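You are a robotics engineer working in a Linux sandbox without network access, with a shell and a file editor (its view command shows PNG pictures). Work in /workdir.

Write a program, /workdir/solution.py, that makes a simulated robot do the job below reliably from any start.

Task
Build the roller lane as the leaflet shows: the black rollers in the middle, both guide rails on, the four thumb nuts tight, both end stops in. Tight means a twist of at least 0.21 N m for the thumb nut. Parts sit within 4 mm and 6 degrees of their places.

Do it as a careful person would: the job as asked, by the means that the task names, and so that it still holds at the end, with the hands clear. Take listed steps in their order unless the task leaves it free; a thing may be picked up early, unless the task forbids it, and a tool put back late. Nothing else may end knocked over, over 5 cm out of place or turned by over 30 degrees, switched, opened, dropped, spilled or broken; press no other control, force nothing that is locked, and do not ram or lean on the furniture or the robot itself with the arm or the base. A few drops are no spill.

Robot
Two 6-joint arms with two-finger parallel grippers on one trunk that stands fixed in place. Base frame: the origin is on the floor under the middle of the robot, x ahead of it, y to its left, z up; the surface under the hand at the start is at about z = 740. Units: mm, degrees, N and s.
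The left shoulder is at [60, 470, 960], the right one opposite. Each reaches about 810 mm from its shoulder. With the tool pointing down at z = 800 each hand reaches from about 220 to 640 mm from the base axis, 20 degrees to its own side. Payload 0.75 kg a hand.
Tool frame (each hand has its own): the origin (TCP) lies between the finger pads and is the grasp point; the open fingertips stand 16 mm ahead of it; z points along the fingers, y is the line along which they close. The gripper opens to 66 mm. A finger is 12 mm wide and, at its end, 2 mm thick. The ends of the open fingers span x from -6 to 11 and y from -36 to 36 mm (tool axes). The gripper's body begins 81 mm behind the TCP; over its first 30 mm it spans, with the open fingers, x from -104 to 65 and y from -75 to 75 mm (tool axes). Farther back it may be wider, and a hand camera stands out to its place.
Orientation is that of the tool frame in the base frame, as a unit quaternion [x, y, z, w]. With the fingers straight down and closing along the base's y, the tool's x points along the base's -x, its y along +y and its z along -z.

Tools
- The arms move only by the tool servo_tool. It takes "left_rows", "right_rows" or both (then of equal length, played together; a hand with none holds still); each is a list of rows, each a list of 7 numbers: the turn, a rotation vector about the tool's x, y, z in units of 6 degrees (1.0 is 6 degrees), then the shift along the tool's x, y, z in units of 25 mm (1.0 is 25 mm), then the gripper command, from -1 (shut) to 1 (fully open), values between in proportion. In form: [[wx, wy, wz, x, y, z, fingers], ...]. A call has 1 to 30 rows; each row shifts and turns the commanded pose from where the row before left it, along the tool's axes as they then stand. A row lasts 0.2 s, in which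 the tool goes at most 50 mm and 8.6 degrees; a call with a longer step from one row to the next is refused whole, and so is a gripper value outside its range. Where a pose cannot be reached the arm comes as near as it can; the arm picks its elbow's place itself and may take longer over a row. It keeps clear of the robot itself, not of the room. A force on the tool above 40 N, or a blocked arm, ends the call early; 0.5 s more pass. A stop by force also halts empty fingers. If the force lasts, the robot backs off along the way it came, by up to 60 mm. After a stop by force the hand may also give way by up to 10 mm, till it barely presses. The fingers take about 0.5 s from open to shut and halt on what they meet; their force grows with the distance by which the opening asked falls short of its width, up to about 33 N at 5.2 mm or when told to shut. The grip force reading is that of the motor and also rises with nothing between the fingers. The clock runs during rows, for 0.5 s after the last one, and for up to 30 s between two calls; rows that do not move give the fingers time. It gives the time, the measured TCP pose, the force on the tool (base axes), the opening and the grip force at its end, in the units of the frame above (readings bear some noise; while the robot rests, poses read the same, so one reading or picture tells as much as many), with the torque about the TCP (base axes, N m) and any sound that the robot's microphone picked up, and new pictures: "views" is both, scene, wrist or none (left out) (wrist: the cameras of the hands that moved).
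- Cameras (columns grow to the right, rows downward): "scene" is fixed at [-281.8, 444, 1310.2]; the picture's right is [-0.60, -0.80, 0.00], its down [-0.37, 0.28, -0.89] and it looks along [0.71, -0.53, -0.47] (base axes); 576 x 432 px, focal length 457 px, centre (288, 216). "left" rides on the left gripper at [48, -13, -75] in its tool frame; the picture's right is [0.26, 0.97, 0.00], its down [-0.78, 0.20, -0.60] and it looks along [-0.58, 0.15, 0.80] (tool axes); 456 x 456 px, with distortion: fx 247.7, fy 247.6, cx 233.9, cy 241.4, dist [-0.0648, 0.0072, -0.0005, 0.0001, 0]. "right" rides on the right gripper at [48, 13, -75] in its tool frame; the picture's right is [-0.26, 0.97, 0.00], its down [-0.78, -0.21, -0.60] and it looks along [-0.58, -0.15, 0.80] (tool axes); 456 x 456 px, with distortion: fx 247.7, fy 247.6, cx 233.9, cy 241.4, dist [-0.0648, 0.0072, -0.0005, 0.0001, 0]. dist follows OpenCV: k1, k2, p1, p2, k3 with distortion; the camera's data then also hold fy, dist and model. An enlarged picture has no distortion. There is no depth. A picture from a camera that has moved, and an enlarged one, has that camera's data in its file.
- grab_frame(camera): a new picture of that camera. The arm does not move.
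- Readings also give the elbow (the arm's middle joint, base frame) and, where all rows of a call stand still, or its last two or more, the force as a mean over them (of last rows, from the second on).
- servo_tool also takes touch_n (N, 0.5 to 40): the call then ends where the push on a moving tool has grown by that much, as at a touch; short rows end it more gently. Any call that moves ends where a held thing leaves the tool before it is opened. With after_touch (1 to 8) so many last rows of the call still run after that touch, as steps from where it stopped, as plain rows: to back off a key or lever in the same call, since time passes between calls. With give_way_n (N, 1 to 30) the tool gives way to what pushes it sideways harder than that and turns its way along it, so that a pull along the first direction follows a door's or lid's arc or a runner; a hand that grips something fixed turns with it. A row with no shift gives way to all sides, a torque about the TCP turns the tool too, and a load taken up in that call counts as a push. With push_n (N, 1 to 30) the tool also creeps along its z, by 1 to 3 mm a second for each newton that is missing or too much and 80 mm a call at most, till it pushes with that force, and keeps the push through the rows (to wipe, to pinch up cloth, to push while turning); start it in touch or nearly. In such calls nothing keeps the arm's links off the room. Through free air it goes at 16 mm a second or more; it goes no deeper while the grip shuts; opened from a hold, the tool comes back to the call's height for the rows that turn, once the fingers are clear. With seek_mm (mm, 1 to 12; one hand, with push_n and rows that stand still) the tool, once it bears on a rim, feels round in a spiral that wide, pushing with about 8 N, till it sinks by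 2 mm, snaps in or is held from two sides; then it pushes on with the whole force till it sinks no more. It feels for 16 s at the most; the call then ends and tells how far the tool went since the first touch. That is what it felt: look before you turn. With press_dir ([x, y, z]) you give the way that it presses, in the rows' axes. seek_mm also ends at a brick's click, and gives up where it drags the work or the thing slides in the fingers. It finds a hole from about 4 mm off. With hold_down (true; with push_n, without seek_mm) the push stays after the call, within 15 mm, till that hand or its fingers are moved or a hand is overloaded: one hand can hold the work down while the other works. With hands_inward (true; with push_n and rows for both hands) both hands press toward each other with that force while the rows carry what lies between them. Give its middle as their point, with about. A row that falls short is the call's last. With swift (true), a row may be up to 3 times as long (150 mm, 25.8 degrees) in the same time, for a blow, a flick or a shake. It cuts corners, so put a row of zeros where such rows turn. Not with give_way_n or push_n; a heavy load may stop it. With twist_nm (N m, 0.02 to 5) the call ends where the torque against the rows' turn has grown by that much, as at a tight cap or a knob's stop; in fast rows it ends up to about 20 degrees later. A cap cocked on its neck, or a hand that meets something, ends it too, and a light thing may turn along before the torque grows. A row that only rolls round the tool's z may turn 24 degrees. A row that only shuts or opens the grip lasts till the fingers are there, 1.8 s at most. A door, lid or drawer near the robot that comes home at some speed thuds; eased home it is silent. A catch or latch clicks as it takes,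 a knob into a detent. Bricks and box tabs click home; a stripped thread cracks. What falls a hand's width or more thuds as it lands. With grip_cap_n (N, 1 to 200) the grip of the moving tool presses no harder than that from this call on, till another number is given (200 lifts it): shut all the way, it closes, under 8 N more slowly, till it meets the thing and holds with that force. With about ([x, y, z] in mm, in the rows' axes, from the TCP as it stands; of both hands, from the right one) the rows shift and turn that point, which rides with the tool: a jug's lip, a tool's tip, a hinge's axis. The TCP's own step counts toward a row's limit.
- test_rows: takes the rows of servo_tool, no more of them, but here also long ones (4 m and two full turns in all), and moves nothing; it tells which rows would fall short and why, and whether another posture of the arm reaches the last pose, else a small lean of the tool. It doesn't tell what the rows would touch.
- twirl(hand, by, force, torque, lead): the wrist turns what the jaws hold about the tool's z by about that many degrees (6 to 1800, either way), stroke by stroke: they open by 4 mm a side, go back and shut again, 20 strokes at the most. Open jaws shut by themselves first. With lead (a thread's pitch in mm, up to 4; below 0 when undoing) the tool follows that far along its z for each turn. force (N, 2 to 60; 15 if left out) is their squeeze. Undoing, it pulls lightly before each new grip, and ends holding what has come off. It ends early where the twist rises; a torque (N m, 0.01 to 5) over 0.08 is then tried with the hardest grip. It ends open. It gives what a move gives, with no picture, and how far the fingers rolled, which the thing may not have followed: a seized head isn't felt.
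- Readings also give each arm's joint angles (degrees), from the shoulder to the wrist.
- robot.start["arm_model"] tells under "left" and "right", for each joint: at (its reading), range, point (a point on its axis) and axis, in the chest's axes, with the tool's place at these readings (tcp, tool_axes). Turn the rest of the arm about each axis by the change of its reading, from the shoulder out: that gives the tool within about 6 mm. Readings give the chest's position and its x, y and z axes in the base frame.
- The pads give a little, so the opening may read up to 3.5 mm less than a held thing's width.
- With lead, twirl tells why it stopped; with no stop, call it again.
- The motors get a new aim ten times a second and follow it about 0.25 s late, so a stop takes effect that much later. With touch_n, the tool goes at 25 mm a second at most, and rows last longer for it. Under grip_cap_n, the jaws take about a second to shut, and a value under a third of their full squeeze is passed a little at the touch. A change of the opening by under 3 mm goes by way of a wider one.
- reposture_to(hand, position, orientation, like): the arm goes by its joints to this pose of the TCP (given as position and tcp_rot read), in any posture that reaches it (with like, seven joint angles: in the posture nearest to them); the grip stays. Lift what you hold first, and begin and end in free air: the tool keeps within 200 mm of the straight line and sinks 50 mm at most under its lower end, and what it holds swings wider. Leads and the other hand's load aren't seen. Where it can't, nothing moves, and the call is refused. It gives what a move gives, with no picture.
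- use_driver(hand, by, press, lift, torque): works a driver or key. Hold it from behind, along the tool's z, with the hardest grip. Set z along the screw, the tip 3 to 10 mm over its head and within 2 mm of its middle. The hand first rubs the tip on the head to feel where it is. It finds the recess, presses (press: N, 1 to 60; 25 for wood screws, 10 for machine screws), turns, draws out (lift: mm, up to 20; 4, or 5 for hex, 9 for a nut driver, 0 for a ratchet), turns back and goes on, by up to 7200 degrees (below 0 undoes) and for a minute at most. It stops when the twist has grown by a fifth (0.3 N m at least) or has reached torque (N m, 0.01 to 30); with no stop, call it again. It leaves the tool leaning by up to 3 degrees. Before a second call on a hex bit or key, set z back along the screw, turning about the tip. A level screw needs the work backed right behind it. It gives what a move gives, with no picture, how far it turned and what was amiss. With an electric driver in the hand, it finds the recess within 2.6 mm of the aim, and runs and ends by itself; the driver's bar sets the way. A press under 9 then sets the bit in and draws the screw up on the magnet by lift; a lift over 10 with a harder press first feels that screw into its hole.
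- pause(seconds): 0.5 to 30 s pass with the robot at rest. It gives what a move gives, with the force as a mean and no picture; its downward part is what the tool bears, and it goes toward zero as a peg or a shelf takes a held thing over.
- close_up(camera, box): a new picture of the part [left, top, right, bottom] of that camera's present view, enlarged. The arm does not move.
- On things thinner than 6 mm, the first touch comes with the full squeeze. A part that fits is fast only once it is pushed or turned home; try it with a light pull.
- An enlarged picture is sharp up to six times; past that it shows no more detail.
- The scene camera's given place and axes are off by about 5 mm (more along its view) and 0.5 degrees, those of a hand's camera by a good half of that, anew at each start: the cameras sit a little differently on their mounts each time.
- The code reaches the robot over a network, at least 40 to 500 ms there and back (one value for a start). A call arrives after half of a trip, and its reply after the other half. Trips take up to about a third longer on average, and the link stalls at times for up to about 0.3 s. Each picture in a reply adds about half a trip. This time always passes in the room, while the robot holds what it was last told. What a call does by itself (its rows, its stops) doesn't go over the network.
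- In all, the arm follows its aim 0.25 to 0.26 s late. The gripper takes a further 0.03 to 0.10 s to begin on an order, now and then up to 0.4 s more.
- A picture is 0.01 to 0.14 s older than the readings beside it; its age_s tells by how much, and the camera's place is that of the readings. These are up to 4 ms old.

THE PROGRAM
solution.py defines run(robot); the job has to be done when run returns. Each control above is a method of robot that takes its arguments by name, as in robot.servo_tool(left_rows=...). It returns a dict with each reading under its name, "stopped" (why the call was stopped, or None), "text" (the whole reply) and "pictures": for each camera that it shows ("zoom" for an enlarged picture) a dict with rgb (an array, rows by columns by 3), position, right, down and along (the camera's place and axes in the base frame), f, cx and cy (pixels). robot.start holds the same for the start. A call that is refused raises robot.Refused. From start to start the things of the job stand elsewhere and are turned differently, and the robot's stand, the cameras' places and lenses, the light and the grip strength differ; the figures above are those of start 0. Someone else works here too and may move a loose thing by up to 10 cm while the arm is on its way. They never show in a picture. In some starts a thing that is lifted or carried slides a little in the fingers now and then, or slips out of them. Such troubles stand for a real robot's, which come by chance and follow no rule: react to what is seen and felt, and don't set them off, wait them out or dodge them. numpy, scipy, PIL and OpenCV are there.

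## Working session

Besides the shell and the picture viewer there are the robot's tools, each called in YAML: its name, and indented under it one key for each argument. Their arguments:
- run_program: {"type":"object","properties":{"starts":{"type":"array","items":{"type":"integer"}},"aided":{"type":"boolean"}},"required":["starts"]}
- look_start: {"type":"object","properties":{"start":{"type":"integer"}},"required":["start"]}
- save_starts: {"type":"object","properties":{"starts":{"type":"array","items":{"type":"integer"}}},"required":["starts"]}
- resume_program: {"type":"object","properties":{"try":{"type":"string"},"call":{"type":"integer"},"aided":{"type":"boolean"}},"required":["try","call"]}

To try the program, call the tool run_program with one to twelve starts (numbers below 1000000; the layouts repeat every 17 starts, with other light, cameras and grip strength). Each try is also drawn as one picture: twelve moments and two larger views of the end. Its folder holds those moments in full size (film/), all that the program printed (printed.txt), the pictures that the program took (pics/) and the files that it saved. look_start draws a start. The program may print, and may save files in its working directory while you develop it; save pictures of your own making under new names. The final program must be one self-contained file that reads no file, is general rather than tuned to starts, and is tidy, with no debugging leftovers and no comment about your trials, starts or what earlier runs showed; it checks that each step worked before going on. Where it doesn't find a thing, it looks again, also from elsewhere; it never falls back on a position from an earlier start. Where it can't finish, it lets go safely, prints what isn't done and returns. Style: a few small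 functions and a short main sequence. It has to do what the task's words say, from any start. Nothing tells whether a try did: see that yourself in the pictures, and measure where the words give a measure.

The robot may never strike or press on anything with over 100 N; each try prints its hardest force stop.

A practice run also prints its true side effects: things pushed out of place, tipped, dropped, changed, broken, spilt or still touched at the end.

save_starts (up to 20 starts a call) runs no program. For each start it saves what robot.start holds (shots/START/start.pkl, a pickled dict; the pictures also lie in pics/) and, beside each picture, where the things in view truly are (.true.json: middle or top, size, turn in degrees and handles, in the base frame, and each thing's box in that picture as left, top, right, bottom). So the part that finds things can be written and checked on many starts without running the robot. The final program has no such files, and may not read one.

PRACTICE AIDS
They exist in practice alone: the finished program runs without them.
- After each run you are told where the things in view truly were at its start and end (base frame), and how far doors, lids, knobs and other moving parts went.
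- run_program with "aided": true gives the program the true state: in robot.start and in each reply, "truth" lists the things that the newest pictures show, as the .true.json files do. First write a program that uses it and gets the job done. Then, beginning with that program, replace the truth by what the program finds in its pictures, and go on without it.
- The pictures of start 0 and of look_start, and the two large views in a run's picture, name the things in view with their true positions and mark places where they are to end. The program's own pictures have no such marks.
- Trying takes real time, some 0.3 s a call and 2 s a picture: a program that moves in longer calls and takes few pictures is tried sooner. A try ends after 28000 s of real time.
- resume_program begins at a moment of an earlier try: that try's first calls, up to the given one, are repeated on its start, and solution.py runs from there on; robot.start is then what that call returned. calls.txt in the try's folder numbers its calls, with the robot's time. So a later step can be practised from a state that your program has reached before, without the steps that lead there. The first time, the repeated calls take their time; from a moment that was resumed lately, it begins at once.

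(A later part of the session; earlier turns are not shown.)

```bash
cd /workdir && cat src/c_vision.py src/g_find.py
```

```text
# ---------------------------------------------------------------- seeing

PIXEL_MIDDLE, EDGE_NOISE = .5, 1.0
# Colours relative to the table top.
PAINTS = {"table": (1, 1, 1), "black": (.2, .2, .2), "hand": (.2, .2, .2), "cap": (.42, .42, .44),
          "grey": (.62, .62, .65), "steel": (.75, .75, .75), "blue": (.25, .42, .85),
          "red": (1.05, .3, .28), "yellow": (1.05, .82, .15), "brass": (.4, .3, .1)}
PAINT_NAMES = list(PAINTS)
PAINT_RGB = np.array(list(PAINTS.values()), float)


def paint_ids(*names):
    return [PAINT_NAMES.index(n) for n in names]


def likeness(rgb):
    """How much white-balanced pixels look like each paint, from 0 to 1."""
    r, g, b = np.moveaxis(rgb, -1, 0)
    most, mean = np.maximum(rgb.max(-1), .12), rgb.mean(-1)
    ramp = lambda value, none, full: np.clip((value - none) / (full - none), 0, 1)
    like = {"blue": ramp((b - r) / most, .15, .35), "red": ramp((r - g) / most, .3, .5),
            "yellow": ramp(np.minimum(g - b, 2 * (g - .55 * r)) / most, .15, .35)}
    plain, dark = 1 - sum(like.values()).clip(0, 1), ramp(most, .7, .5)
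    like.update(table=plain * ramp(mean, .3, .5), grey=plain * ramp(mean, 1.05, .9), cap=plain * ramp(mean, .85, .65),
                steel=np.ones_like(plain), brass=1 - like["red"], black=dark, hand=dark)
    return np.stack([like[name] for name in PAINT_NAMES])


class Picture:
    """One picture and the camera body that took it."""

    def __init__(self, data, camera):
        self.camera, self.f = camera, data["f"]
        self.scale = np.array([data["f"], data.get("fy", data["f"])])
        self.centre = np.array([data["cx"], data["cy"]]) - PIXEL_MIDDLE
        self.dist = np.array(data.get("dist", np.zeros(5)), float)
        self.size = np.array(data["rgb"].shape[1::-1])
        self.raw = data["rgb"].astype(np.float32)
        self.rgb = None

    def project(self, points):
        """Pixels and depths of points."""
        p = apply(inv(self.camera.pose), points)
        xy = np.clip(p[..., :2] / np.maximum(p[..., 2:], 1e-3), -1.6, 1.6)
        k1, k2, p1, p2, k3 = self.dist
        r2 = (xy ** 2).sum(-1, keepdims=True)
        xy = xy * (1 + r2 * (k1 + r2 * (k2 + r2 * k3)) + 2 * xy @ [[p2], [p1]]) + r2 * [p2, p1]
        return xy * self.scale + self.centre, p[..., 2]

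    def rays(self, pixels):
        xy = (np.asarray(pixels, float).reshape(-1, 1, 2) - self.centre) / self.scale
        xy = cv2.undistortPoints(xy, np.eye(3), self.dist).reshape(-1, 2)
        return unit(np.c_[xy, np.ones(len(xy))]) @ self.camera.pose[:3, :3].T

    def inside(self, pixels, margin=0):
        return ((pixels > margin) & (pixels < self.size - 1 - margin)).all(-1)

    def sample(self, pixels, image=None):
        pixels = np.asarray(pixels, np.float32)
        image = self.rgb if image is None else image
        return cv2.remap(image, pixels[..., 0], pixels[..., 1], cv2.INTER_LINEAR, borderMode=cv2.BORDER_REPLICATE)

    def balance(self, bodies):
        """Scales the colours so that the table top is white."""
        grid = np.mgrid[4:self.size[0]:12, 4:self.size[1]:12].reshape(2, -1).T
        seen = self.raw[grid[:, 1], grid[:, 0]]
        paint = cast(bodies, self.camera.position, self.rays(grid))[1]
        plain = (np.ptp(seen, axis=1) < .3 * seen.max(1)) & (seen.max(1) > 70)
        table = plain & (paint == 0)
        chosen = seen[table if table.sum() > 30 else plain if plain.sum() > 30 else ...]
        self.rgb = self.raw / np.maximum(np.median(chosen, axis=0), 40)

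    def expect(self, bodies):
        """Notes what the known things hide, and which colours they do not account for."""
        bodies = [b for b in bodies if b is not self.camera.parent]
        if self.rgb is None:
            self.balance(bodies)
        grid = np.mgrid[1:self.size[1] + 2:3, 1:self.size[0] + 2:3]
        distance, paint, _ = cast(bodies, self.camera.position, self.rays(grid[::-1].reshape(2, -1).T))
        full = lambda a: a.reshape(grid.shape[1:]).repeat(3, 0).repeat(3, 1)[:self.size[1], :self.size[0]]
        self.distance, paint = full(distance), full(paint)
        self.vote = 2 * likeness(self.rgb) - 1
        for number in np.unique(paint[paint > 0]):
            self.vote[number][cv2.dilate(np.uint8(paint == number), np.ones((5, 5))) > 0] *= 0

    def support(self, points, paints):
        """For points that should have these paints: 1 if they are seen so, -1 if not, 0 if hidden."""
        pixels, depth = self.project(points)
        column, row = np.moveaxis(pixels.round().clip(0, self.size - 1).astype(int), -1, 0)
        free = self.distance[row, column] > np.linalg.norm(points - self.camera.position, axis=-1) - 6
        return self.vote[paints, row, column] * (free & self.inside(pixels) & (depth > 15))


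def cast(bodies, eye, rays):
    """Distance, paint and body number of what each ray meets first."""
    distance = np.full(len(rays), np.inf)
    paint, owner = np.zeros(len(rays), int), np.full(len(rays), -1)
    for number, body in enumerate(bodies):
        t = body.pose
        local_eye, local_rays = apply(inv(t), eye), rays @ t[:3, :3]
        for solid in body.solids:
            to = solid.middle - local_eye
            reach = to @ to - solid.radius ** 2
            near = np.flatnonzero(local_rays @ to > (np.sqrt(reach) if reach > 0 else -np.inf))
            if len(near):
                d = solid.hit(local_eye, local_rays[near])
                nearer = d < distance[near]
                near = near[nearer]
                distance[near], paint[near], owner[near] = d[nearer], PAINT_NAMES.index(solid.paint), number
    return distance, paint, owner


def usable(inner, outer):
    """Which pairs of paints give an edge whose sign of contrast is known."""
    steel, dark = paint_ids("steel"), paint_ids("black", "hand", "cap", "blue", "red", "yellow")
    contrast = np.linalg.norm(PAINT_RGB[inner] - PAINT_RGB[outer], axis=1)
    vague = (np.isin(inner, steel) & ~np.isin(outer, dark)) | (np.isin(outer, steel) & ~np.isin(inner, dark))
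    return (contrast > .3) & ~vague & (outer != PAINT_NAMES.index("hand"))


class Edges:
    """Points along the visible outlines of some bodies in a picture."""

    def __init__(self, picture, bodies, wanted, step=4.0, clear=2.5):
        self.picture, self.bodies = picture, bodies
        eye = picture.camera.position
        ends, owner, paint = [np.zeros((0, 2, 3))], [], []
        for number, body in enumerate(bodies):
            if any(body is w for w in wanted):
                t = body.pose
                local_eye = apply(inv(t), eye)
                for solid in body.solids:
                    if solid.sharp:
                        ends.append(apply(t, solid.outline(local_eye)))
                        owner += [number] * len(ends[-1])
                        paint += [PAINT_NAMES.index(solid.paint)] * len(ends[-1])
        ends = np.concatenate(ends)
        along = ends[:, 1] - ends[:, 0]
        counts = np.ceil(np.linalg.norm(along, axis=1) * picture.f / 250 / .8 + 1e-6).astype(int).clip(1, 600)
        edge = np.repeat(np.arange(len(ends)), counts)
        share = (np.arange(len(edge)) - np.repeat(np.cumsum(counts) - counts, counts) + .5) / counts[edge]
        points = ends[edge, 0] + along[edge] * share[:, None]
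        pixels, depth = picture.project(points)
        side = np.cross(unit(points - eye), along[edge] / counts[edge, None])
        length = np.linalg.norm(side, axis=1) * picture.f / np.maximum(depth, 1)
        length *= (depth > 15) & picture.inside(pixels, 3)
        keep = np.diff(np.floor(np.cumsum(length) / step), prepend=0) > 0
        points, side, depth, edge = points[keep], unit(side[keep]), depth[keep], edge[keep]
        owner, paint = np.array(owner, int)[edge], np.array(paint, int)[edge]
        offsets = np.array([-clear, -.3, .3, clear])[:, None, None] * side * (depth / picture.f)[:, None]
        distance, met, who = (a.reshape(4, -1) for a in cast(bodies, eye, unit(points + offsets - eye).reshape(-1, 3)))
        own = (met == paint) & (who == owner)
        flip = own[2] & ~own[1]
        side[flip] *= -1
        met[:, flip], own[:, flip], distance[:, flip] = met[::-1, flip], own[::-1, flip], distance[::-1, flip]
        far = np.linalg.norm(points - eye, axis=1)
        keep = own[0] & own[1] & (met[2] == met[3]) & (distance[2] > far - 3) & usable(paint, met[2])
        self.owner, self.inner, self.outer = owner[keep], paint[keep], met[2, keep]
        self.local, self.local_side = points[keep], side[keep]
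        for number in np.unique(self.owner):
            mine, back = self.owner == number, inv(bodies[number].pose)
            self.local[mine] = apply(back, self.local[mine])
            self.local_side[mine] = self.local_side[mine] @ back[:3, :3].T
        self.locate()

    def locate(self):
        """Where the points now lie, in space and in the picture."""
        self.points, self.side = self.local.copy(), self.local_side.copy()
        for number in np.unique(self.owner):
            mine, t = self.owner == number, self.bodies[number].pose
            self.points[mine], self.side[mine] = apply(t, self.local[mine]), self.local_side[mine] @ t[:3, :3].T
        self.pixels = self.picture.project(self.points)[0]
        along = np.cross(self.side, unit(self.points - self.picture.camera.position))
        tangent = unit(self.picture.project(self.points + .1 * along)[0] - self.pixels)
        outward = (self.picture.project(self.points + .1 * self.side)[0] - self.pixels) / .1
        self.normal = tangent[:, ::-1] * [1, -1]
        rate = (outward * self.normal).sum(1)
        self.normal *= np.sign(rate)[:, None]
        self.rate = np.abs(rate)

    def strength(self, offsets):
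        """How much the picture looks like each edge at these distances across it."""
        picture, gaps = self.picture, np.arange(offsets[0] - 2.5, offsets[-1] + 2.6, .5)
        line = self.pixels[:, None] + gaps[None, :, None] * self.normal[:, None]
        sideways = (self.normal[:, ::-1] * [1, -1])[:, None]
        rgb = sum(picture.sample(line + k * sideways) for k in (-1, 0, 1)) / 3
        level = (rgb * unit(PAINT_RGB[self.outer] - PAINT_RGB[self.inner])[:, None]).sum(2)
        slope = (level[:, 7:-3] + level[:, 6:-4] - level[:, 4:-6] - level[:, 3:-7]) / 2
        like, rows = likeness(rgb), np.arange(len(rgb))
        fitting = like[self.inner, rows, :-10] * (.3 + .7 * like[self.outer, rows, 10:])
        return slope, fitting * picture.inside(line[:, 5:-5], 1)

    def match(self, reach):
        """Finds each edge in the picture, up to reach pixels away."""
        self.found, self.quality = self.pixels, np.zeros(len(self.pixels))
        if not len(self.pixels):
            return
        reach = np.broadcast_to(reach, len(self.pixels))
        widest = np.ceil(reach.max()) + 1
        offsets = np.arange(-widest, widest + .1, .5)
        slope, fitting = self.strength(offsets)
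        peak = np.zeros_like(slope, bool)
        peak[:, 1:-1] = (slope[:, 1:-1] >= slope[:, :-2]) & (slope[:, 1:-1] > slope[:, 2:])
        score = np.sqrt(slope.clip(0, .5)) * fitting * peak * (1 - .5 * (offsets / reach[:, None]) ** 2).clip(0)
        rows, best = np.arange(len(slope)), score.argmax(1).clip(1, len(offsets) - 2)
        a, b, c = (slope[rows, best + k] for k in (-1, 0, 1))
        exact = offsets[best] + .25 * ((a - c) / np.minimum(a - 2 * b + c, -1e-6)).clip(-1, 1)
        self.found = self.pixels + exact[:, None] * self.normal
        self.quality = np.clip((b - .04) / .12, 0, 1) * fitting[rows, best] * (score[rows, best] > 0)

    def error(self):
        return ((self.found - self.pixels) * self.normal).sum(1)

    def jacobian(self, free):
        """Pixels that each point moves outward for a small twist of each free body."""
        columns = []
        for body in free:
            t = body.pose
            sign = np.array([b.rides_on(body) for b in self.bodies], float) - self.picture.camera.rides_on(body)
            side = self.side @ t[:3, :3] * (self.rate * sign[self.owner])[:, None]
            columns += [side, np.radians(np.cross(apply(inv(t), self.points), side))]
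        return np.hstack(columns)


def agreement(edges, body=None):
    """The share of a body's edge points that the pictures show where they belong, and how many there are in all."""
    good = np.concatenate([((e.quality > .3) & (np.abs(e.error()) < 1.2))[
        np.array([body is None or b is body for b in e.bodies])[e.owner]] for e in edges])
    return good.sum() / max(len(good), 1), len(good)


def fit(pictures, bodies, wanted, free, rounds=6, widest=14.0, priors=None):
    """Moves the free bodies till the outlines of the wanted ones match the pictures."""
    priors = priors or [b.local.copy() for b in free]
    firmness = np.zeros((6 * len(free),) * 2)
    for k, body in enumerate(free):
        firmness[6 * k:6 * k + 6, 6 * k:6 * k + 6] = np.linalg.inv(body.cov)
    prior_cov = cov = np.linalg.inv(firmness)
    sights = [[b for b in bodies if b is not p.camera.parent] for p in pictures]
    for picture, sight in zip(pictures, sights):
        if picture.rgb is None:
            picture.balance(sight)
    for k in range(rounds):
        limit = widest * (2.5 / widest) ** (k / max(rounds - 2, 1))
        edges = [Edges(p, sight, wanted) for p, sight in zip(pictures, sights)]
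        for e in edges:
            j = e.jacobian(free)
            doubt = np.sqrt(((j @ prior_cov) * j).sum(1))
            e.reach = np.clip(2 + 2.5 * doubt, 2.5, max(limit, 2.5))
            e.match(e.reach)
        for inner in range(4):
            normal = firmness.copy()
            pull = firmness @ np.concatenate([to_twist(inv(b.local) @ p) for b, p in zip(free, priors)])
            for e in edges:
                j, error = e.jacobian(free), e.error()
                scale = np.maximum(e.reach * .5 * .6 ** inner, .6)
                weight = e.quality / (1 + (error / scale) ** 2) ** 2 / np.maximum(scale, EDGE_NOISE) ** 2
                normal += j.T @ (j * weight[:, None])
                pull += j.T @ (error * weight)
            cov = np.linalg.inv(normal)
            for body, twist in zip(free, (cov @ pull).reshape(-1, 6)):
                body.local = body.local @ from_twist(twist)
            for e in edges:
                e.locate()
    return edges, [cov[6 * k:6 * k + 6, 6 * k:6 * k + 6] for k in range(len(free))]


def probes(solids, each=3.0):
    """Points just inside the telling solids of a shape, and their paints."""
    dice, points, paints = np.random.default_rng(0), [], []
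    for solid in solids:
        if solid.sharp and solid.paint != "steel":
            n = int(each * solid.radius ** .5) + 1
            a, b = solid.corners[dice.integers(len(solid.corners), size=(2, n))] - solid.middle
            inset = (1 - 4 / np.ptp(solid.corners, axis=0)).clip(.3)
            points += list(solid.middle + inset * (a + (b - a) * dice.uniform(-.1, 1.1, (n, 1)).clip(0, 1)))
            paints += paint_ids(solid.paint) * n
    return np.array(points), np.array(paints)


def backing(pictures, probe, poses):
    """How well the pictures bear out a thing in each pose; each adds from -1 to 1."""
    points = probe[0] @ np.swapaxes(poses[:, :3, :3], 1, 2) + poses[:, None, :3, 3]
    return sum(p.support(points, probe[1]).mean(1) for p in pictures)


def hunt(pictures, probe, poses, jump):
    """The pose, among these or some jumps (mm, degrees) from the best of them, that the pictures bear out most."""
    dice, poses = np.random.default_rng(0), np.array(poses)
    for scale in (1, 1, .7, .5, .3, .2, .1):
        best = poses[np.argsort(-backing(pictures, probe, poses), kind="stable")[:8]]
        jumps = dice.normal(size=(400, 6)) * jump * scale
        poses = np.concatenate([best, best[np.arange(400) % len(best)] @ [from_twist(v) for v in jumps]])
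    return poses[backing(pictures, probe, poses).argmax()]


# ---------------------------------------------------------------- finding things

PROBES = {kind: probes(solids) for kind, solids in SHAPES.items()}
# Places on the table (lane axes) for the left and the right camera to look at, round by round.
LOOKS = [((-110, 190), (-130, -300)), ((-130, 40), (-110, -190)), ((0, 60), (-140, -430)),
         ((-230, 120), (-20, -80)), ((-200, 330), (-250, -230)), ((20, 260), (0, -430))]


def station_probe():
    """Points on the frame, on the stops in their holder and on the table beside the frame."""
    sets = [probes(frame_solids(), 1.5)] + [(apply(t, PROBES["stop"][0]), PROBES["stop"][1]) for t in HOLDER]
    bare = [(x, y, 0) for x in (-45, 0, 45) for y in (-100, -50, 0, 50, 100)]
    bare += [(x, y, 0) for x in (-90, -45, 0, 45, 90) for y in (-222, 222)]
    sets += [(bare, np.zeros(len(bare), int))] * 2
    return tuple(np.concatenate(column) for column in zip(*sets))


def find_frame(cell, pictures, reach, step):
    """Where some pictures show the frame, within reach of where it is believed to be."""
    for picture in pictures:
        picture.expect(cell.left.bodies + cell.right.bodies)
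    steps = np.arange(-reach, reach + 1, step)
    poses = [shifted(cell.frame.pose, [x, y, 0]) for x in steps for y in steps]
    return hunt(pictures, station_probe(), poses, [4, 4, 0, 0, 0, 0])


def align(cell, picture, carrier):
    """Sets a camera, or the hand that carries it, right by the frame in its picture. Tells whether that worked."""
    believed, apparent = carrier.local, find_frame(cell, [picture], 66, 6)
    best = (.55, believed)
    for yaw in (0, -5, 5):
        for x, y in ((0, 0), (0, 20), (0, -20), (15, 0), (-15, 0)):
            if best[0] < .72:
                carrier.local = cell.frame.pose @ inv(apparent @ pose([x, y, 0], turn(Z, yaw))) @ believed
                wanted = [cell.frame, cell.stands, *cell.on(cell.frame)]
                share, count = agreement(fit([picture], cell.bodies(), wanted, [carrier], 8, 24, [believed])[0])
                best = max(best, (share * (count > 100), carrier.local), key=lambda b: b[0])
    carrier.local = best[1]
    trace("align", best[0], gap(believed, best[1]))  #dbg
    return best[1] is not believed


def align_hand(arm, picture):
    """Finds by the fingers how a hand's camera sits, and by the frame where the hand truly is."""
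    cell = arm.cell
    fit([picture], cell.bodies(), arm.fingers, [arm.camera])
    return align(cell, picture, arm.tool) and bool(cell.measure([picture]))


def find_station(cell):
    """Finds the frame with its stands, and sets the cameras and both hands right by it."""
    cameras = {"scene": cell.scene_camera, "left": cell.left.camera, "right": cell.right.camera}
    pictures = [Picture(cell.robot.start["pictures"][name], camera) for name, camera in cameras.items()]
    cell.frame.local = find_frame(cell, pictures, 240, 12)
    for kind, places in (("stop", HOLDER), ("steel", RACK)):
        for place in places:
            cell.add(kind, cell.frame.pose @ place, cell.frame)
    aligned = [align_hand(arm, picture) for arm, picture in zip(cell.arms, pictures[1:])]
    for arm in cell.arms:
        park(arm)
    if align(cell, cell.picture(), cell.scene_camera):
        cell.scene_camera.cov = spread(1, .1)
    for arm, done in zip(cell.arms, aligned):
        for near, slope in ((330, 65), (400, 50), (280, 80), (350, 35)):
            look_at(arm, apply(cell.frame.pose, [[0, arm.side * 110, BAR_TOP]]), near, slope)
            arm.set_fingers(28)
            done = align_hand(arm, cell.picture(arm))
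            arm.width = OPEN
            park(arm)
            if done:
                break
        else:
            raise Trouble(f"the {arm.name} camera does not find the frame")


def sort_rollers(cell):
    """Tells the black rollers in the rack from the steel ones."""
    rollers = [p for p in cell.parts if p.kind == "steel"]
    look_at(cell.left, np.array([p.position for p in rollers]) + ROLLER_RADIUS * Z, 300, 65)
    picture = cell.picture(cell.left)
    picture.expect(cell.left.bodies + cell.right.bodies)
    dark = backing([picture], probes(SHAPES["black"][:1], 12), np.array([p.pose for p in rollers]))
    trace("dark", dark)  #dbg
    for k in np.argsort(-dark)[:COUNTS["black"]]:
        rollers[k].kind, rollers[k].solids = "black", SHAPES["black"]
    show(cell.measure([picture]), "rack")  #dbg


def shown(edges, part, least=.55):
    share, count = agreement(edges, part)
    return share > least and share * count >= 8


def confirm(cell, pictures, parts):
    """Corrects the places of these parts and forgets those that the pictures deny. Returns the matched edges."""
    for part in parts:
        part.cov = spread(2.5, 2.5, 1, 1, 1, 1.5)
    edges = cell.measure(pictures, parts)
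    for part in parts:
        share, count = agreement(edges, part)
        if count >= 12 and share < .4:
            trace("denied", part.kind, part.position, share, count)  #dbg
            cell.forget(part)
    return edges


def stray_spots(cell, pictures, paint):
    """Places on the table where the pictures show a paint that nothing known accounts for."""
    spots = []
    for picture in pictures:
        rows, columns = np.nonzero(picture.vote[paint] > .6)
        if len(rows):
            eye, rays = picture.camera.position, picture.rays(np.c_[columns, rows])
            far = (TABLE_Z + 14 - eye[2]) / np.minimum(rays[:, 2], -1e-3)
            spots += list((eye + rays * far[:, None])[far < picture.distance[rows, columns] + 5])
    spots = np.unique(np.round(apply(inv(cell.frame.pose), np.reshape(spots, (-1, 3)))[:, :2] / 6), axis=0) * 6
    spots = spots[(np.abs(spots - [-130, 0]) < [290, 640]).all(1)]
    return spots[::len(spots) // 250 + 1]


def discover(cell, pictures, kind):
    """Looks for a missing part, in each way that it can lie. Tells whether it is found."""
    for picture in pictures:
        picture.expect(cell.bodies() + [cell.bounds])
    points, paints = PROBES[kind]
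    spots, found = stray_spots(cell, pictures, paints[0]), []
    floors = TRAY_Z * (np.abs(spots - TRAY) < TRAY_HALF).all(1)
    for rank, rest in enumerate(RESTS[kind] if len(spots) else []):
        turns = np.array([pose(rotation=turn(Z, a)) for a in range(0, 360, 60 if kind == "nut" else 8)])
        poses = np.concatenate([cell.frame.pose @ pose(at) @ turns for at in np.c_[spots, floors]])
        part = cell.add(kind, hunt(pictures, (apply(rest, points), paints), poses, [4, 4, 0, 0, 0, 4]) @ rest)
        edges = cell.measure(pictures, [part], learn=False)
        trace("   candidate", kind, rank, part.position, agreement(edges, part))  #dbg
        if shown(edges, part):
            found.append((agreement(edges, part)[0] - .1 * (rank > 0), rank, part))
        cell.forget(part)
    cell.parts += [max(found)[2]] if found else []
    return bool(found)


def survey(cell):
    """Looks over the table, from more and more places, till every part is known."""
    arms = [arm for arm in cell.arms if not arm.held]
    for spots in LOOKS:
        for arm in arms:
            look_at(arm, apply(cell.frame.pose, [[*spots[arm.side < 0], 20]]), 320, 65)
        pictures = [cell.picture(arm) for arm in arms]
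        confirm(cell, pictures, cell.on(None))
        for kind in cell.missing():
            while kind in cell.missing() and discover(cell, pictures, kind):
                pass
        show(confirm(cell, pictures, cell.on(None)), "survey")  #dbg
        report(cell)  #dbg
        if not cell.missing():
            return
    raise Trouble(f"no more of these can be found: {', '.join(cell.missing())}")


def close_looks(arm, part, helped=True):
    """Pictures of a part from the hand at it, and enlarged ones from the other hand and the scene camera."""
    points = apply(part.pose, KINDS[part.kind].points)
    around = np.vstack([points + [x, y, z] for x in (-24, 24) for y in (-24, 24) for z in (-28, 38)])
    return [arm.cell.picture(arm), arm.cell.picture(None, around)] + [arm.cell.picture(arm.other, around) for _ in range(helped)]


def locate(cell, pictures, part, doubt):
    """Fits a part to the pictures, hunting for it farther off if need be. Tells whether they show it."""
    believed, part.cov = part.pose, spread(*doubt)
    edges = cell.measure(pictures, [part])
    show(edges, part.kind)  #dbg
    trace("locate", part.kind, to_twist(inv(believed) @ part.pose), [agreement([e], part) for e in edges])  #dbg
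    if shown(edges, part, .7):
        return True
    results = [(agreement(edges, part)[0] * shown(edges, part), part.pose)]
    for picture in pictures:
        picture.expect([b for b in cell.bodies() if b is not part])
    for scale in (1.5, 4):
        part.put(hunt(pictures, PROBES[part.kind], [believed], scale * np.array(doubt)), part.parent, part.cov)
        edges = cell.measure(pictures, [part], learn=False)
        trace("  hunted", to_twist(inv(believed) @ part.pose), [agreement([e], part) for e in edges])  #dbg
        results.append((agreement(edges, part)[0] * shown(edges, part), part.pose))
    share, where = max(results, key=lambda r: r[0])
    part.put(where if share else believed, part.parent, part.cov)
    return share > 0
```

```bash
cd /workdir && cat src/h_hand.py src/i_carry.py src/j_nut.py src/k_main.py
```

```text
# ---------------------------------------------------------------- grips and seats

def spun(axis, angles, cost=0.0, about=(0, 0, 0)):
    """Turns of a part about an axis through a point, each with what it costs."""
    return [(cost * abs(a), pose(about) @ pose(rotation=turn(axis, a)) @ pose(np.negative(about))) for a in angles]


def combined(first, second):
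    return [(a + b, s @ t) for a, s in first for b, t in second]


def grips_along(places, height, leans, far, steep):
    grips = [((x / far) ** 2 + (lean / steep) ** 2, grip([x, 0, height], lean)) for x in places for lean in leans]
    return sorted(grips, key=lambda g: g[0])


class Kind:
    """How one kind of part is handled: its grips, the turns that leave it the same, and the points that must fit."""

    def __init__(self, thickness, opening, grips, turns, points, rocking=((0.0, pose()),)):
        self.thickness, self.opening, self.grips, self.turns = thickness, opening, grips, turns
        self.points, self.picks = np.array(points, float), combined(turns, rocking)


FLIPS = spun(Z, (0, 180))
ROLLER = Kind(2 * ROLLER_RADIUS, OPEN, grips_along((0, -15, -30), 0, (-15, 0, 12, 24, 36, 45), 25, 40),
              combined(FLIPS, spun(X, range(-48, 49, 8), 1 / 60)), [(-BAR_X, 0, 0), (BAR_X, 0, 0)])
KINDS = {"steel": ROLLER, "black": ROLLER,
         "rail": Kind(5, 22, grips_along((0, -30, 30, -55, -75, -92), 26, (-25, -12, 0, 15, 30, 40, 48), 70, 60), FLIPS,
                      [(-STUD_Y, 0, 0), (STUD_Y, 0, 0)], spun(X, (0, 7, -7, 14, -14), .12, (0, 0, 26))),
         "stop": Kind(4, 22, grips_along((0, -30, 30, -60), 66, (-15, 0, 15, 30, 45), 70, 60), FLIPS,
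                      [(-80, 0, 25), (80, 0, 25)], spun(X, (0, 3, -3, 6, -6), .3, (0, 0, 66))),
         "nut": Kind(2 * NUT_RADIUS, 40, [((lean / 60) ** 2, grip([0, 0, 12 + lean / 14], lean)) for lean in (0, 15, 25, 35, 42, 48, 54)],
                     spun(Z, range(0, 360, 15)), [(0, 0, 0)])}


class Seat:
    """A place for a part, in lane axes. The part comes to it from hover, meets its rim and is in at depth, all above it."""

    def __init__(self, name, kind, local, rim=0.0, hover=22.0, depth=1.0, turns=None, grips=None):
        self.name, self.kind, self.local, self.rim, self.hover, self.depth = name, kind, local, rim, hover, depth
        self.turns, self.grips = turns or KINDS[kind].turns, grips or KINDS[kind].grips


def rail_turns():
    """A rail also goes over its studs while it is rolled onto one edge of its foot."""
    angles = (0, 5, -5, 9, -9, 12, -12, 15, -15, 18, -18, 21, -21)
    rolled = spun(X, angles, .25, (0, 0, RAIL_FOOT / 2))
    return combined(FLIPS, [(cost, shifted(t, 12 * abs(t[2, 1]) * Z)) for cost, t in rolled])


ROLLER_SEATS = [Seat(f"{kind} roller {k + 1}", kind, pose([0, NOTCHES[k], AXLE_Z]), 10, 42)
                for k, kind in enumerate(("steel", "black", "black", "steel"))]
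RAIL_SEATS = [Seat(f"{row} guide rail", "rail", pose([x, 0, BAR_TOP], ALONG), 21, 40, turns=rail_turns())
              for row, x in (("far", BAR_X), ("near", -BAR_X))]
NUT_SEATS = [Seat(f"{row} {side} thumb nut", "nut", pose([x, y, BAR_TOP + RAIL_FOOT]), 16.5, 32, 9.5)
             for side, y in (("right", -STUD_Y), ("left", STUD_Y)) for row, x in (("far", BAR_X), ("near", -BAR_X))]
STOP_SEATS = [Seat(f"{side} end stop", "stop", pose([0, y, STOP_Z]), 48, 62) for side, y in (("left", SLOT_Y), ("right", -SLOT_Y))]
SEATS = ROLLER_SEATS + RAIL_SEATS + NUT_SEATS + STOP_SEATS


def spare_seats(cell, part):
    """Free places in which a part can be left for a while."""
    kind, frame = part.kind, cell.frame.pose
    if kind in ("nut", "rail"):
        spots = [(x, y) for x in (-165, -210) for y in range(-400, 201, 50)] + [(0, -205), (0, 205)]
        others = Hull([(b.solids, b.pose) for b in [cell.frame, cell.stands] + cell.parts if b is not part])
        places = [pose([x, y, 0], ALONG) for x, y in spots]
        rooms = [Hull([(SHAPES[kind], frame @ place)]).distances(others, frame[:3, :3]).min() for place in places]
        return [Seat("table", kind, place, turns=[(cost + max(45 - room, 0) / 20, t) for cost, t in KINDS[kind].turns])
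                for place, room in zip(places, rooms) if room > 18]
    if kind == "stop":
        seats = [Seat("holder", kind, place, 16, 32) for place in HOLDER]
    else:
        seats = [Seat("notch", kind, seat.local, seat.rim, seat.hover) for seat in ROLLER_SEATS]
        seats += [Seat("rack", kind, place, 6, 35) for place in RACK]
    return [s for s in seats if all(gap(frame @ s.local, p.pose)[0] > 30 for p in cell.parts if not p.parent or p.parent is cell.frame)]


def meeting(cell, giver):
    """Where a hand holds out an end stop by one end, in front of the frame, for the other hand to take."""
    middle = apply(inv(cell.frame.pose), cell.left.shoulder / 2 + cell.right.shoulder / 2)
    local = pose([-175, middle[1], 45], turn(Z, -90 * giver.side))
    return Seat("hand", "stop", local, hover=0, turns=[(0.0, pose())], grips=grips_along((-60,), 66, (30, 45), 70, 60))


# ---------------------------------------------------------------- choosing a move

class Move:
    """An arm takes a part with a grip and sets it in a seat; first and last are the part's turns at both ends."""

    def __init__(self, cost=np.inf, arm=None, part=None, seat=None, hold=None, first=None, last=None):
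        self.cost, self.arm, self.part, self.seat, self.hold, self.first, self.last = cost, arm, part, seat, hold, first, last

    def __lt__(self, other):
        return self.cost < other.cost


def easiest(arm, hold, where, turns, rise, obstacles, width, limit):
    """Among the turns of a part at a place, the one in which the arm holds it best, and its cost."""
    options = []
    for cost, t in turns:
        tool = where @ t @ hold
        if cost < limit:
            cost += arm.strain(tool)
        if cost < limit:
            options.append((cost + arm.strain(shifted(tool, rise * Z)) / 2, len(options), t, tool))
    for cost, _, t, tool in sorted(o for o in options if o[0] < limit):
        room = min(arm.clearance(shifted(tool, up * way_out(tool)), obstacles, width) for up in (0, 15))
        if room > 1.5:
            return cost + max(5 - room, 0) / 4, t
    return np.inf, None


def choose(arm, part, seat, source=None, limit=np.inf):
    """The cheapest way for an arm to bring a part, from where it is or from a source, into a seat."""
    cell, kind, best = arm.cell, KINDS[part.kind], Move(limit)
    held = arm.held is part and source is None
    at_seat = cell.obstacles(arm, [part], with_other=False)
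    at_source = cell.obstacles(arm, [part], with_other=arm.other.held is part and source is None)
    for cost, hold in [(0.0, inv(part.local))] if held else seat.grips:
        more, last = easiest(arm, hold, cell.frame.pose @ seat.local, seat.turns, seat.hover, at_seat,
                             kind.thickness + 10, best.cost - cost)
        cost, first = cost + more, None
        if not held and cost < best.cost:
            more, first = easiest(arm, hold, part.pose if source is None else source, kind.picks, 35, at_source,
                                  kind.opening, best.cost - cost)
            cost += more
        best = min(best, Move(cost, arm, part, seat, hold, first, last))
    return best if best.arm else Move()


def cheapest(cell, parts, seat, limit=np.inf):
    best = Move(limit)
    for part in parts:
        for arm in cell.arms:
            if arm.held in (None, part):
                best = min(best, choose(arm, part, seat, limit=best.cost))
    return best if best.arm else Move()


def plan(cell, seat, detour=2.5):
    """The next move toward filling a seat: into it, or to a place where the part can be taken anew."""
    parts = [p for p in cell.parts if p.kind == seat.kind and p not in cell.built.values()]
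    parts = [p for p in parts if p in (cell.left.held, cell.right.held)] or parts
    best = cheapest(cell, parts, seat)
    if best.cost > detour and parts and seat.kind == "stop":
        for arm in cell.arms:
            if best.arm is None and arm.other.held is None:
                best = min(choose(arm, part, meeting(cell, arm)) for part in parts)
    if best.cost > detour and parts:
        onward = [(min(choose(arm, parts[0], seat, cell.frame.pose @ spare.local, best.cost - detour) for arm in cell.arms), spare)
                  for spare in spare_seats(cell, parts[0])]
        for later, spare in sorted((o for o in onward if o[0].arm), key=lambda o: o[0].cost):
            move = cheapest(cell, parts, spare, best.cost - detour - later.cost)
            move.cost += detour + later.cost
            best = min(best, move)
    if best.arm is None:
        raise Trouble(f"no hand can bring a part to the place of the {seat.name}")
    return best


# ---------------------------------------------------------------- taking and placing

def holds(arm, part):
    return abs(arm.opening - KINDS[part.kind].thickness) < 4.5 and arm.opening > 1.5


def slide(arm, goal, width=None, step=6.0):
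    """Moves a tool along a straight line near things."""
    if arm.play(arm.line(goal, step), width):
        raise Trouble(f"the {arm.name} hand was stopped")


def let_go(arm):
    """Opens the fingers a little and draws them off."""
    arm.held, arm.trim = None, np.zeros(6)
    arm.set_fingers(min(arm.opening + 12, OPEN))
    slide(arm, shifted(arm.pose, 35 * way_out(arm.pose)))


def sight(arm, part):
    """Looks from close by whether a part, and what lies round it, still are where they were."""
    cell, believed, count = arm.cell, part.pose, len(arm.cell.parts)
    if part is arm.other.held:
        there = locate(cell, close_looks(arm, part), part, (3, .5, 3, 1.5, 4, 1))
    else:
        edges = confirm(cell, [cell.picture(arm)], [part] + [p for p in cell.on(None) if p is not part])
        show(edges, "pick")  #dbg
        trace("sight", part.kind, to_twist(inv(believed) @ part.pose), agreement(edges, part), error_of(cell, part))  #dbg
        there = len(cell.parts) == count
    if not there:
        raise Trouble("things are not where they were")


def take(move):
    """Grips a part, from the table or from the other hand, and lifts it."""
    arm, part, kind = move.arm, move.part, KINDS[move.part.kind]
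    tool = lambda up: shifted(part.pose @ move.first @ move.hold, up * way_out(part.pose @ move.first @ move.hold))
    if arm.other.held is not part:
        park(arm.other)
    arm.width = OPEN
    travel(arm, raised(arm, tool(0), 65) if raised(arm, tool(0), 65) is not None else tool(35))
    sight(arm, part)
    slide(arm, tool(28), kind.opening, 8)
    arm.settle(tool(28), 1.5)
    sight(arm, part)
    slide(arm, tool(4), step=5)
    arm.correct(arm.goal, [PAD])
    slide(arm, tool(0))
    arm.settle(tool(0))
    if np.linalg.norm(arm.miss(tool(0), [PAD])) > 4:
        raise Trouble(f"the fingers do not get down to the {part.kind}")
    arm.set_fingers(0)
    trace("gripped", part.kind, to_twist(inv(tool(0)) @ arm.pose), arm.opening)  #dbg
    if not holds(arm, part):
        arm.cell.forget(part)
        raise Trouble(f"the fingers missed the {part.kind}")
    up = tool(35) if part.kind in ("steel", "black") else shifted(tool(0), 35 * Z)
    slid = to_twist(move.hold @ inv(arm.pose) @ part.pose @ move.first) * [1, 0, 1, 0, 1, 0]
    part.local, part.parent, arm.held = inv(move.hold) @ from_twist(slid), arm.tool, part
    if arm.other.held is part:
        let_go(arm.other)
        park(arm.other)
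    else:
        slide(arm, up, step=5)


def wiggle(arm, points, radius):
    """Joint steps that take the points round a small circle, and swing a long part to and fro."""
    arms = apply(arm.pose, points)
    across = np.cross(Z, arms - arms.mean(0)) / max(np.ptp(arms, axis=0).max() / 2, 1)
    return [arm.steps(points, radius * (np.cos(a) * X + np.sin(a) * Y + np.sin(1.5 * a) * across), shoulder_cost=30)
            for a in np.arange(16) * np.pi / 4]


def lower(arm, seat, where, press=6.0):
    """Lowers the held part straight into a seat, feeling round where it rests on the rim. Tells whether it went in."""
    part = arm.held
    goal, points = where @ inv(part.local), apply(part.local, KINDS[part.kind].points)
    height = lambda: -arm.miss(goal, points)[:, 2].mean()
    level = (apply(arm.goal, points) - apply(goal, points))[:, 2].mean()
    lag, waits, stalls = 0.0, 0, 0
    while height() > seat.depth + 2.5 * (stalls > 0):
        before, off = height(), np.linalg.norm(arm.miss(goal, points)[:, :2], axis=1).max()
        free = before > seat.rim - 2.5
        arm.correct(shifted(goal, before * Z), points, .6 if free else .45, 0 if free else .8, shoulder_cost=15)
        if before > seat.rim + 1.5:
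            lag = min(before - level, lag + 1.5, 6)
        if seat.rim + 1 < before < seat.rim + 5 and off > (.8 if seat.kind in ("nut", "rail") else 1.4) and waits < 5:
            waits += 1
        else:
            level = max(level - 2.5, before - lag - press)
        q = arm.angles(shifted(goal, level * Z))
        path = [q + step for step in wiggle(arm, points, .7 + .3 * stalls)] if stalls else []
        if stalls > 7 or arm.play(path + [q]) or not holds(arm, part):
            return False
        pressing = before - lag - level > press - .5
        stalls = stalls + 1 if pressing and before - height() < .7 else 0
        trace("   down %.1f h %.1f lag %.1f stalls %d" % (level, height(), lag, stalls), arm.miss(goal, points)[:, :2].ravel())  #dbg
    return True


def misfit(part, where, seat):
    """How far a part is from sitting in a seat: sideways and in height (mm), and in tilt (degrees)."""
    points = KINDS[part.kind].points
    miss = min((apply(part.pose, points) - apply(where @ t, points) for _, t in FLIPS), key=np.linalg.norm)
    axis = 0 if part.kind in ("steel", "black") else 2
    tilt = np.degrees(np.arccos(min(abs(part.pose[:3, axis] @ where[:3, axis]), 1)))
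    return np.linalg.norm(miss[:, :2], axis=1).max(), miss[:, 2].max() - seat.depth, tilt


def place(move):
    """Sets the held part in its seat, lets go and looks whether it sits there."""
    arm, part, seat, cell = move.arm, move.part, move.seat, move.arm.cell
    home = cell.frame.pose @ seat.local
    where = home @ move.last
    hover = lambda: shifted(where, seat.hover * Z) @ inv(part.local)
    park(arm.other)
    travel(arm, hover())
    if seat.hover == 0:
        return
    look_at(arm.other, apply(shifted(where, seat.rim * Z), KINDS[part.kind].points) - 6 * X)
    if not locate(cell, close_looks(arm, part), part, (3, .5, 3, 1.5, 4, 1)):
        raise Trouble(f"the {part.kind} is not seen in the fingers")
    trace("in hand", error_of(cell, part))  #dbg
    if arm.strain(hover()) + arm.strain(where @ inv(part.local)) == np.inf:
        raise Trouble(f"the {part.kind} has slid in the fingers")
    slide(arm, hover())
    arm.settle(hover(), 1.5, apply(part.local, KINDS[part.kind].points))
    if not lower(arm, seat, where):
        raise Trouble(f"the {part.kind} does not go in")
    part.put(shifted(home, (seat.depth - 1) * Z) @ min((t for _, t in KINDS[part.kind].turns), key=lambda t: gap(t, move.last)[1]), None, part.cov)
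    let_go(arm)
    if not locate(cell, close_looks(arm, part), part, (1.5, 1.5, 3, 2, 2, .7)):
        cell.forget(part)
        raise Trouble(f"the {part.kind} did not stay where it was put")
    sideways, high, tilt = misfit(part, home, seat)
    trace("PLACED", seat.name, sideways, high, tilt, error_of(cell, part))  #dbg
    if seat.name != "table":
        if sideways > 3.2 or high > 2 or tilt > 5:
            raise Trouble(f"the {part.kind} does not sit right")
        part.put(part.pose, cell.frame, part.cov)
    if seat in SEATS:
        cell.built[seat] = part


def carry_out(move):
    trace("MOVE", move.arm.name, move.part.kind, move.part.position, "->", move.seat.name, move.seat.local[:3, 3], "cost", move.cost, "grip", move.hold[0, 3], np.degrees(np.arcsin(move.hold[0, 2])), "tilt", np.degrees(np.arccos(move.last[2, 2])), "call", move.arm.cell.n)  #dbg
    if move.arm.held is not move.part:
        take(move)
    place(move)


def put_aside(cell, part):
    """Brings a part to the handiest free place."""
    best = Move()
    for spare in spare_seats(cell, part):
        best = min(best, cheapest(cell, [part], spare, best.cost))
    if best.arm is None:
        raise Trouble(f"there is no place to leave the {part.kind}")
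    carry_out(best)


# ---------------------------------------------------------------- turning a nut

TIGHT = .21


class Wrench:
    """A hand that turns a nut on its stud, stroke by stroke, by orbiting round it."""

    def __init__(self, arm, home, hold):
        self.arm, self.home, self.hold = arm, home, hold
        self.first, self.length = self.widest_arc()

    def pose(self, height, angle):
        return shifted(self.home, height * Z) @ pose(rotation=turn(Z, angle)) @ self.hold

    def widest_arc(self, step=5):
        """The first angle and the length of the best stroke."""
        arm, costs = self.arm, []
        nuts = [p for p in arm.cell.parts if gap(p.pose, self.home)[0] < 20]
        obstacles = arm.cell.obstacles(arm, nuts, with_other=False)
        for angle in range(0, 360, step):
            low, high = self.pose(0, angle), self.pose(14, angle)
            cost = max(arm.strain(low), arm.strain(high))
            costs.append(cost if cost < 1.2 and arm.clearance(low, obstacles, KINDS["nut"].opening) > 1 else np.inf)
        for count in range(130 // step, 3, -1):
            sums = sum(np.roll(costs, k) for k in range(count + 1))
            if sums.min() < np.inf:
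                return step * int(sums.argmin()), step * count
        return 0, 0

    def stroke(self, height, length):
        """Grips the nut, turns it clockwise, lets go and swings back. Returns the twist that it met."""
        arm, first = self.arm, self.first - (self.length - length) / 2
        angles = np.linspace(first, first - length, int(length / 7.5) + 2)
        path = [arm.angles(self.pose(max(height - PITCH * (first - a) / 360, 0), a)) for a in angles]
        start = self.pose(max(height - PITCH * length / 360, 0), first)
        if np.linalg.norm(arm.miss(self.pose(height, first), [PAD])) > 2.2 or gap(arm.goal, start)[1] > 3:
            slide(arm, self.pose(height, first), KINDS["nut"].opening)
            arm.settle(self.pose(height, first), 2.2, tries=4)
        stopped = arm.play(path[:1] * 3 + path[1:], 0)
        gripped, twist = arm.opening, arm.torque[2]
        trace("   stroke h %.1f len %d op %.1f twist %.2f lag %.1f" % (height, length, gripped, twist, to_twist(self.pose(height, first - length) @ inv(arm.pose))[5]), arm.miss(self.pose(height, first - length), [PAD])[0])  #dbg
        if stopped or abs(gripped - KINDS["nut"].thickness) > 4.5:
            raise Trouble("the fingers lost the nut")
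        if arm.play(path[-1:] * 3 + path[-2:0:-1] + [arm.angles(start)], KINDS["nut"].opening):
            raise Trouble("the fingers caught on the nut")
        arm.correct(start, [PAD], .5, shoulder_cost=2.5)
        return twist


def nut_height(arm, nut, home):
    """Looks how high a nut is above its seat."""
    if not locate(arm.cell, close_looks(arm, nut, helped=False), nut, (.3, .3, 2, .3, .3, .1)):
        raise Trouble("the nut is not seen on its stud")
    height = nut.position[2] - home[2, 3]
    trace("HEIGHT", height, error_of(arm.cell, nut))  #dbg
    nut.put(shifted(home, max(height, 0) * Z), nut.parent, nut.cov)
    return max(height, 0)


def tighten(cell, seat):
    """Runs a nut down its stud, and goes on in short strokes till it resists with the twist that is asked for."""
    nut, home = cell.built[seat], cell.frame.pose @ seat.local
    options = [(Wrench(arm, home, hold), cost) for arm in cell.arms for cost, hold in KINDS["nut"].grips]
    wrench = max(options, key=lambda o: o[0].length - 15 * o[1])[0]
    if not wrench.length:
        raise Trouble(f"no hand can turn the {seat.name}")
    arm, height = wrench.arm, nut.position[2] - home[2, 3]
    trace("WRENCH", arm.name, wrench.first, wrench.length, np.degrees(np.arcsin(wrench.hold[0, 2])), "call", cell.n)  #dbg
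    park(arm.other)
    arm.width = KINDS["nut"].opening
    travel(arm, wrench.pose(height + 22, wrench.first))
    arm.settle(wrench.pose(height + 22, wrench.first), 2)
    height, idle = nut_height(arm, nut, home), 0
    while height > 1:
        count = int(np.clip((height - .5) / PITCH, .4, 1.5) * 360 / wrench.length) or 1
        for k in range(count):
            wrench.stroke(height - PITCH * k * wrench.length / 360, wrench.length)
        nut.put(shifted(nut.pose, -PITCH * count * wrench.length / 360 * Z), nut.parent, nut.cov)
        before, height = height, nut_height(arm, nut, home)
        idle += before - height < .15
        if idle > 3:
            raise Trouble(f"the {seat.name} does not go down")
    for k in range(20):
        wrench.stroke(max(height - PITCH * k * 30 / 360, 0), min(30, wrench.length))
    nut_height(arm, nut, home)
    let_go(arm)
    cell.tight.add(seat)


# ---------------------------------------------------------------- the job

def recover(cell):
    """Draws the hands away from the work, and finds again what was lost."""
    for arm in cell.arms:
        if arm.held and not holds(arm, arm.held):
            cell.forget(arm.held)
            arm.held = None
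        if arm.clearance(arm.pose, cell.obstacles(arm), load=arm.held) < 12:
            if arm.held:
                arm.play(arm.line(shifted(arm.pose, 40 * Z), 5))
            else:
                let_go(arm)
    if cell.missing():
        survey(cell)


def insist(cell, step, *arguments, tries=5):
    """Does a step, recovering and trying again where it goes wrong."""
    for attempt in range(tries):
        try:
            if attempt:
                recover(cell)
            return step(cell, *arguments)
        except Trouble as trouble:
            trace("TROUBLE", trouble, "call", cell.n)  #dbg
            if attempt == tries - 1:
                raise


def clear_frame(cell):
    """Takes out of the frame what the rollers would cover."""
    for part in cell.on(None):
        if (np.abs(apply(inv(cell.frame.pose), part.position)[:2]) < (BAR_X, SLOT_Y - 10)).all():
            put_aside(cell, part)


def fill(cell, seat):
    for _ in range(4):
        if seat not in cell.built:
            carry_out(plan(cell, seat))
    if seat not in cell.built:
        raise Trouble(f"the {seat.name} does not get to its place")


def withdraw(cell):
    """Puts down what the hands still hold, and takes them clear."""
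    for arm in cell.arms:
        if arm.held:
            put_aside(cell, arm.held)
    for arm in cell.arms:
        park(arm)


def build(cell):
    find_station(cell)
    sort_rollers(cell)
    insist(cell, survey)
    insist(cell, clear_frame)
    for seat in SEATS:
        insist(cell, fill, seat)
        if seat in NUT_SEATS:
            insist(cell, tighten, seat)


def run(robot):
    cell = Cell(robot)
    for stage in (build, lambda cell: insist(cell, withdraw)):
        try:
            stage(cell)
        except Trouble as trouble:
            print("Stopped:", trouble)
    undone = [seat.name for seat in SEATS if seat not in cell.built or (seat in NUT_SEATS and seat not in cell.tight)]
    print("Not done: " + ", ".join(undone) if undone else "The roller lane is built.")
```

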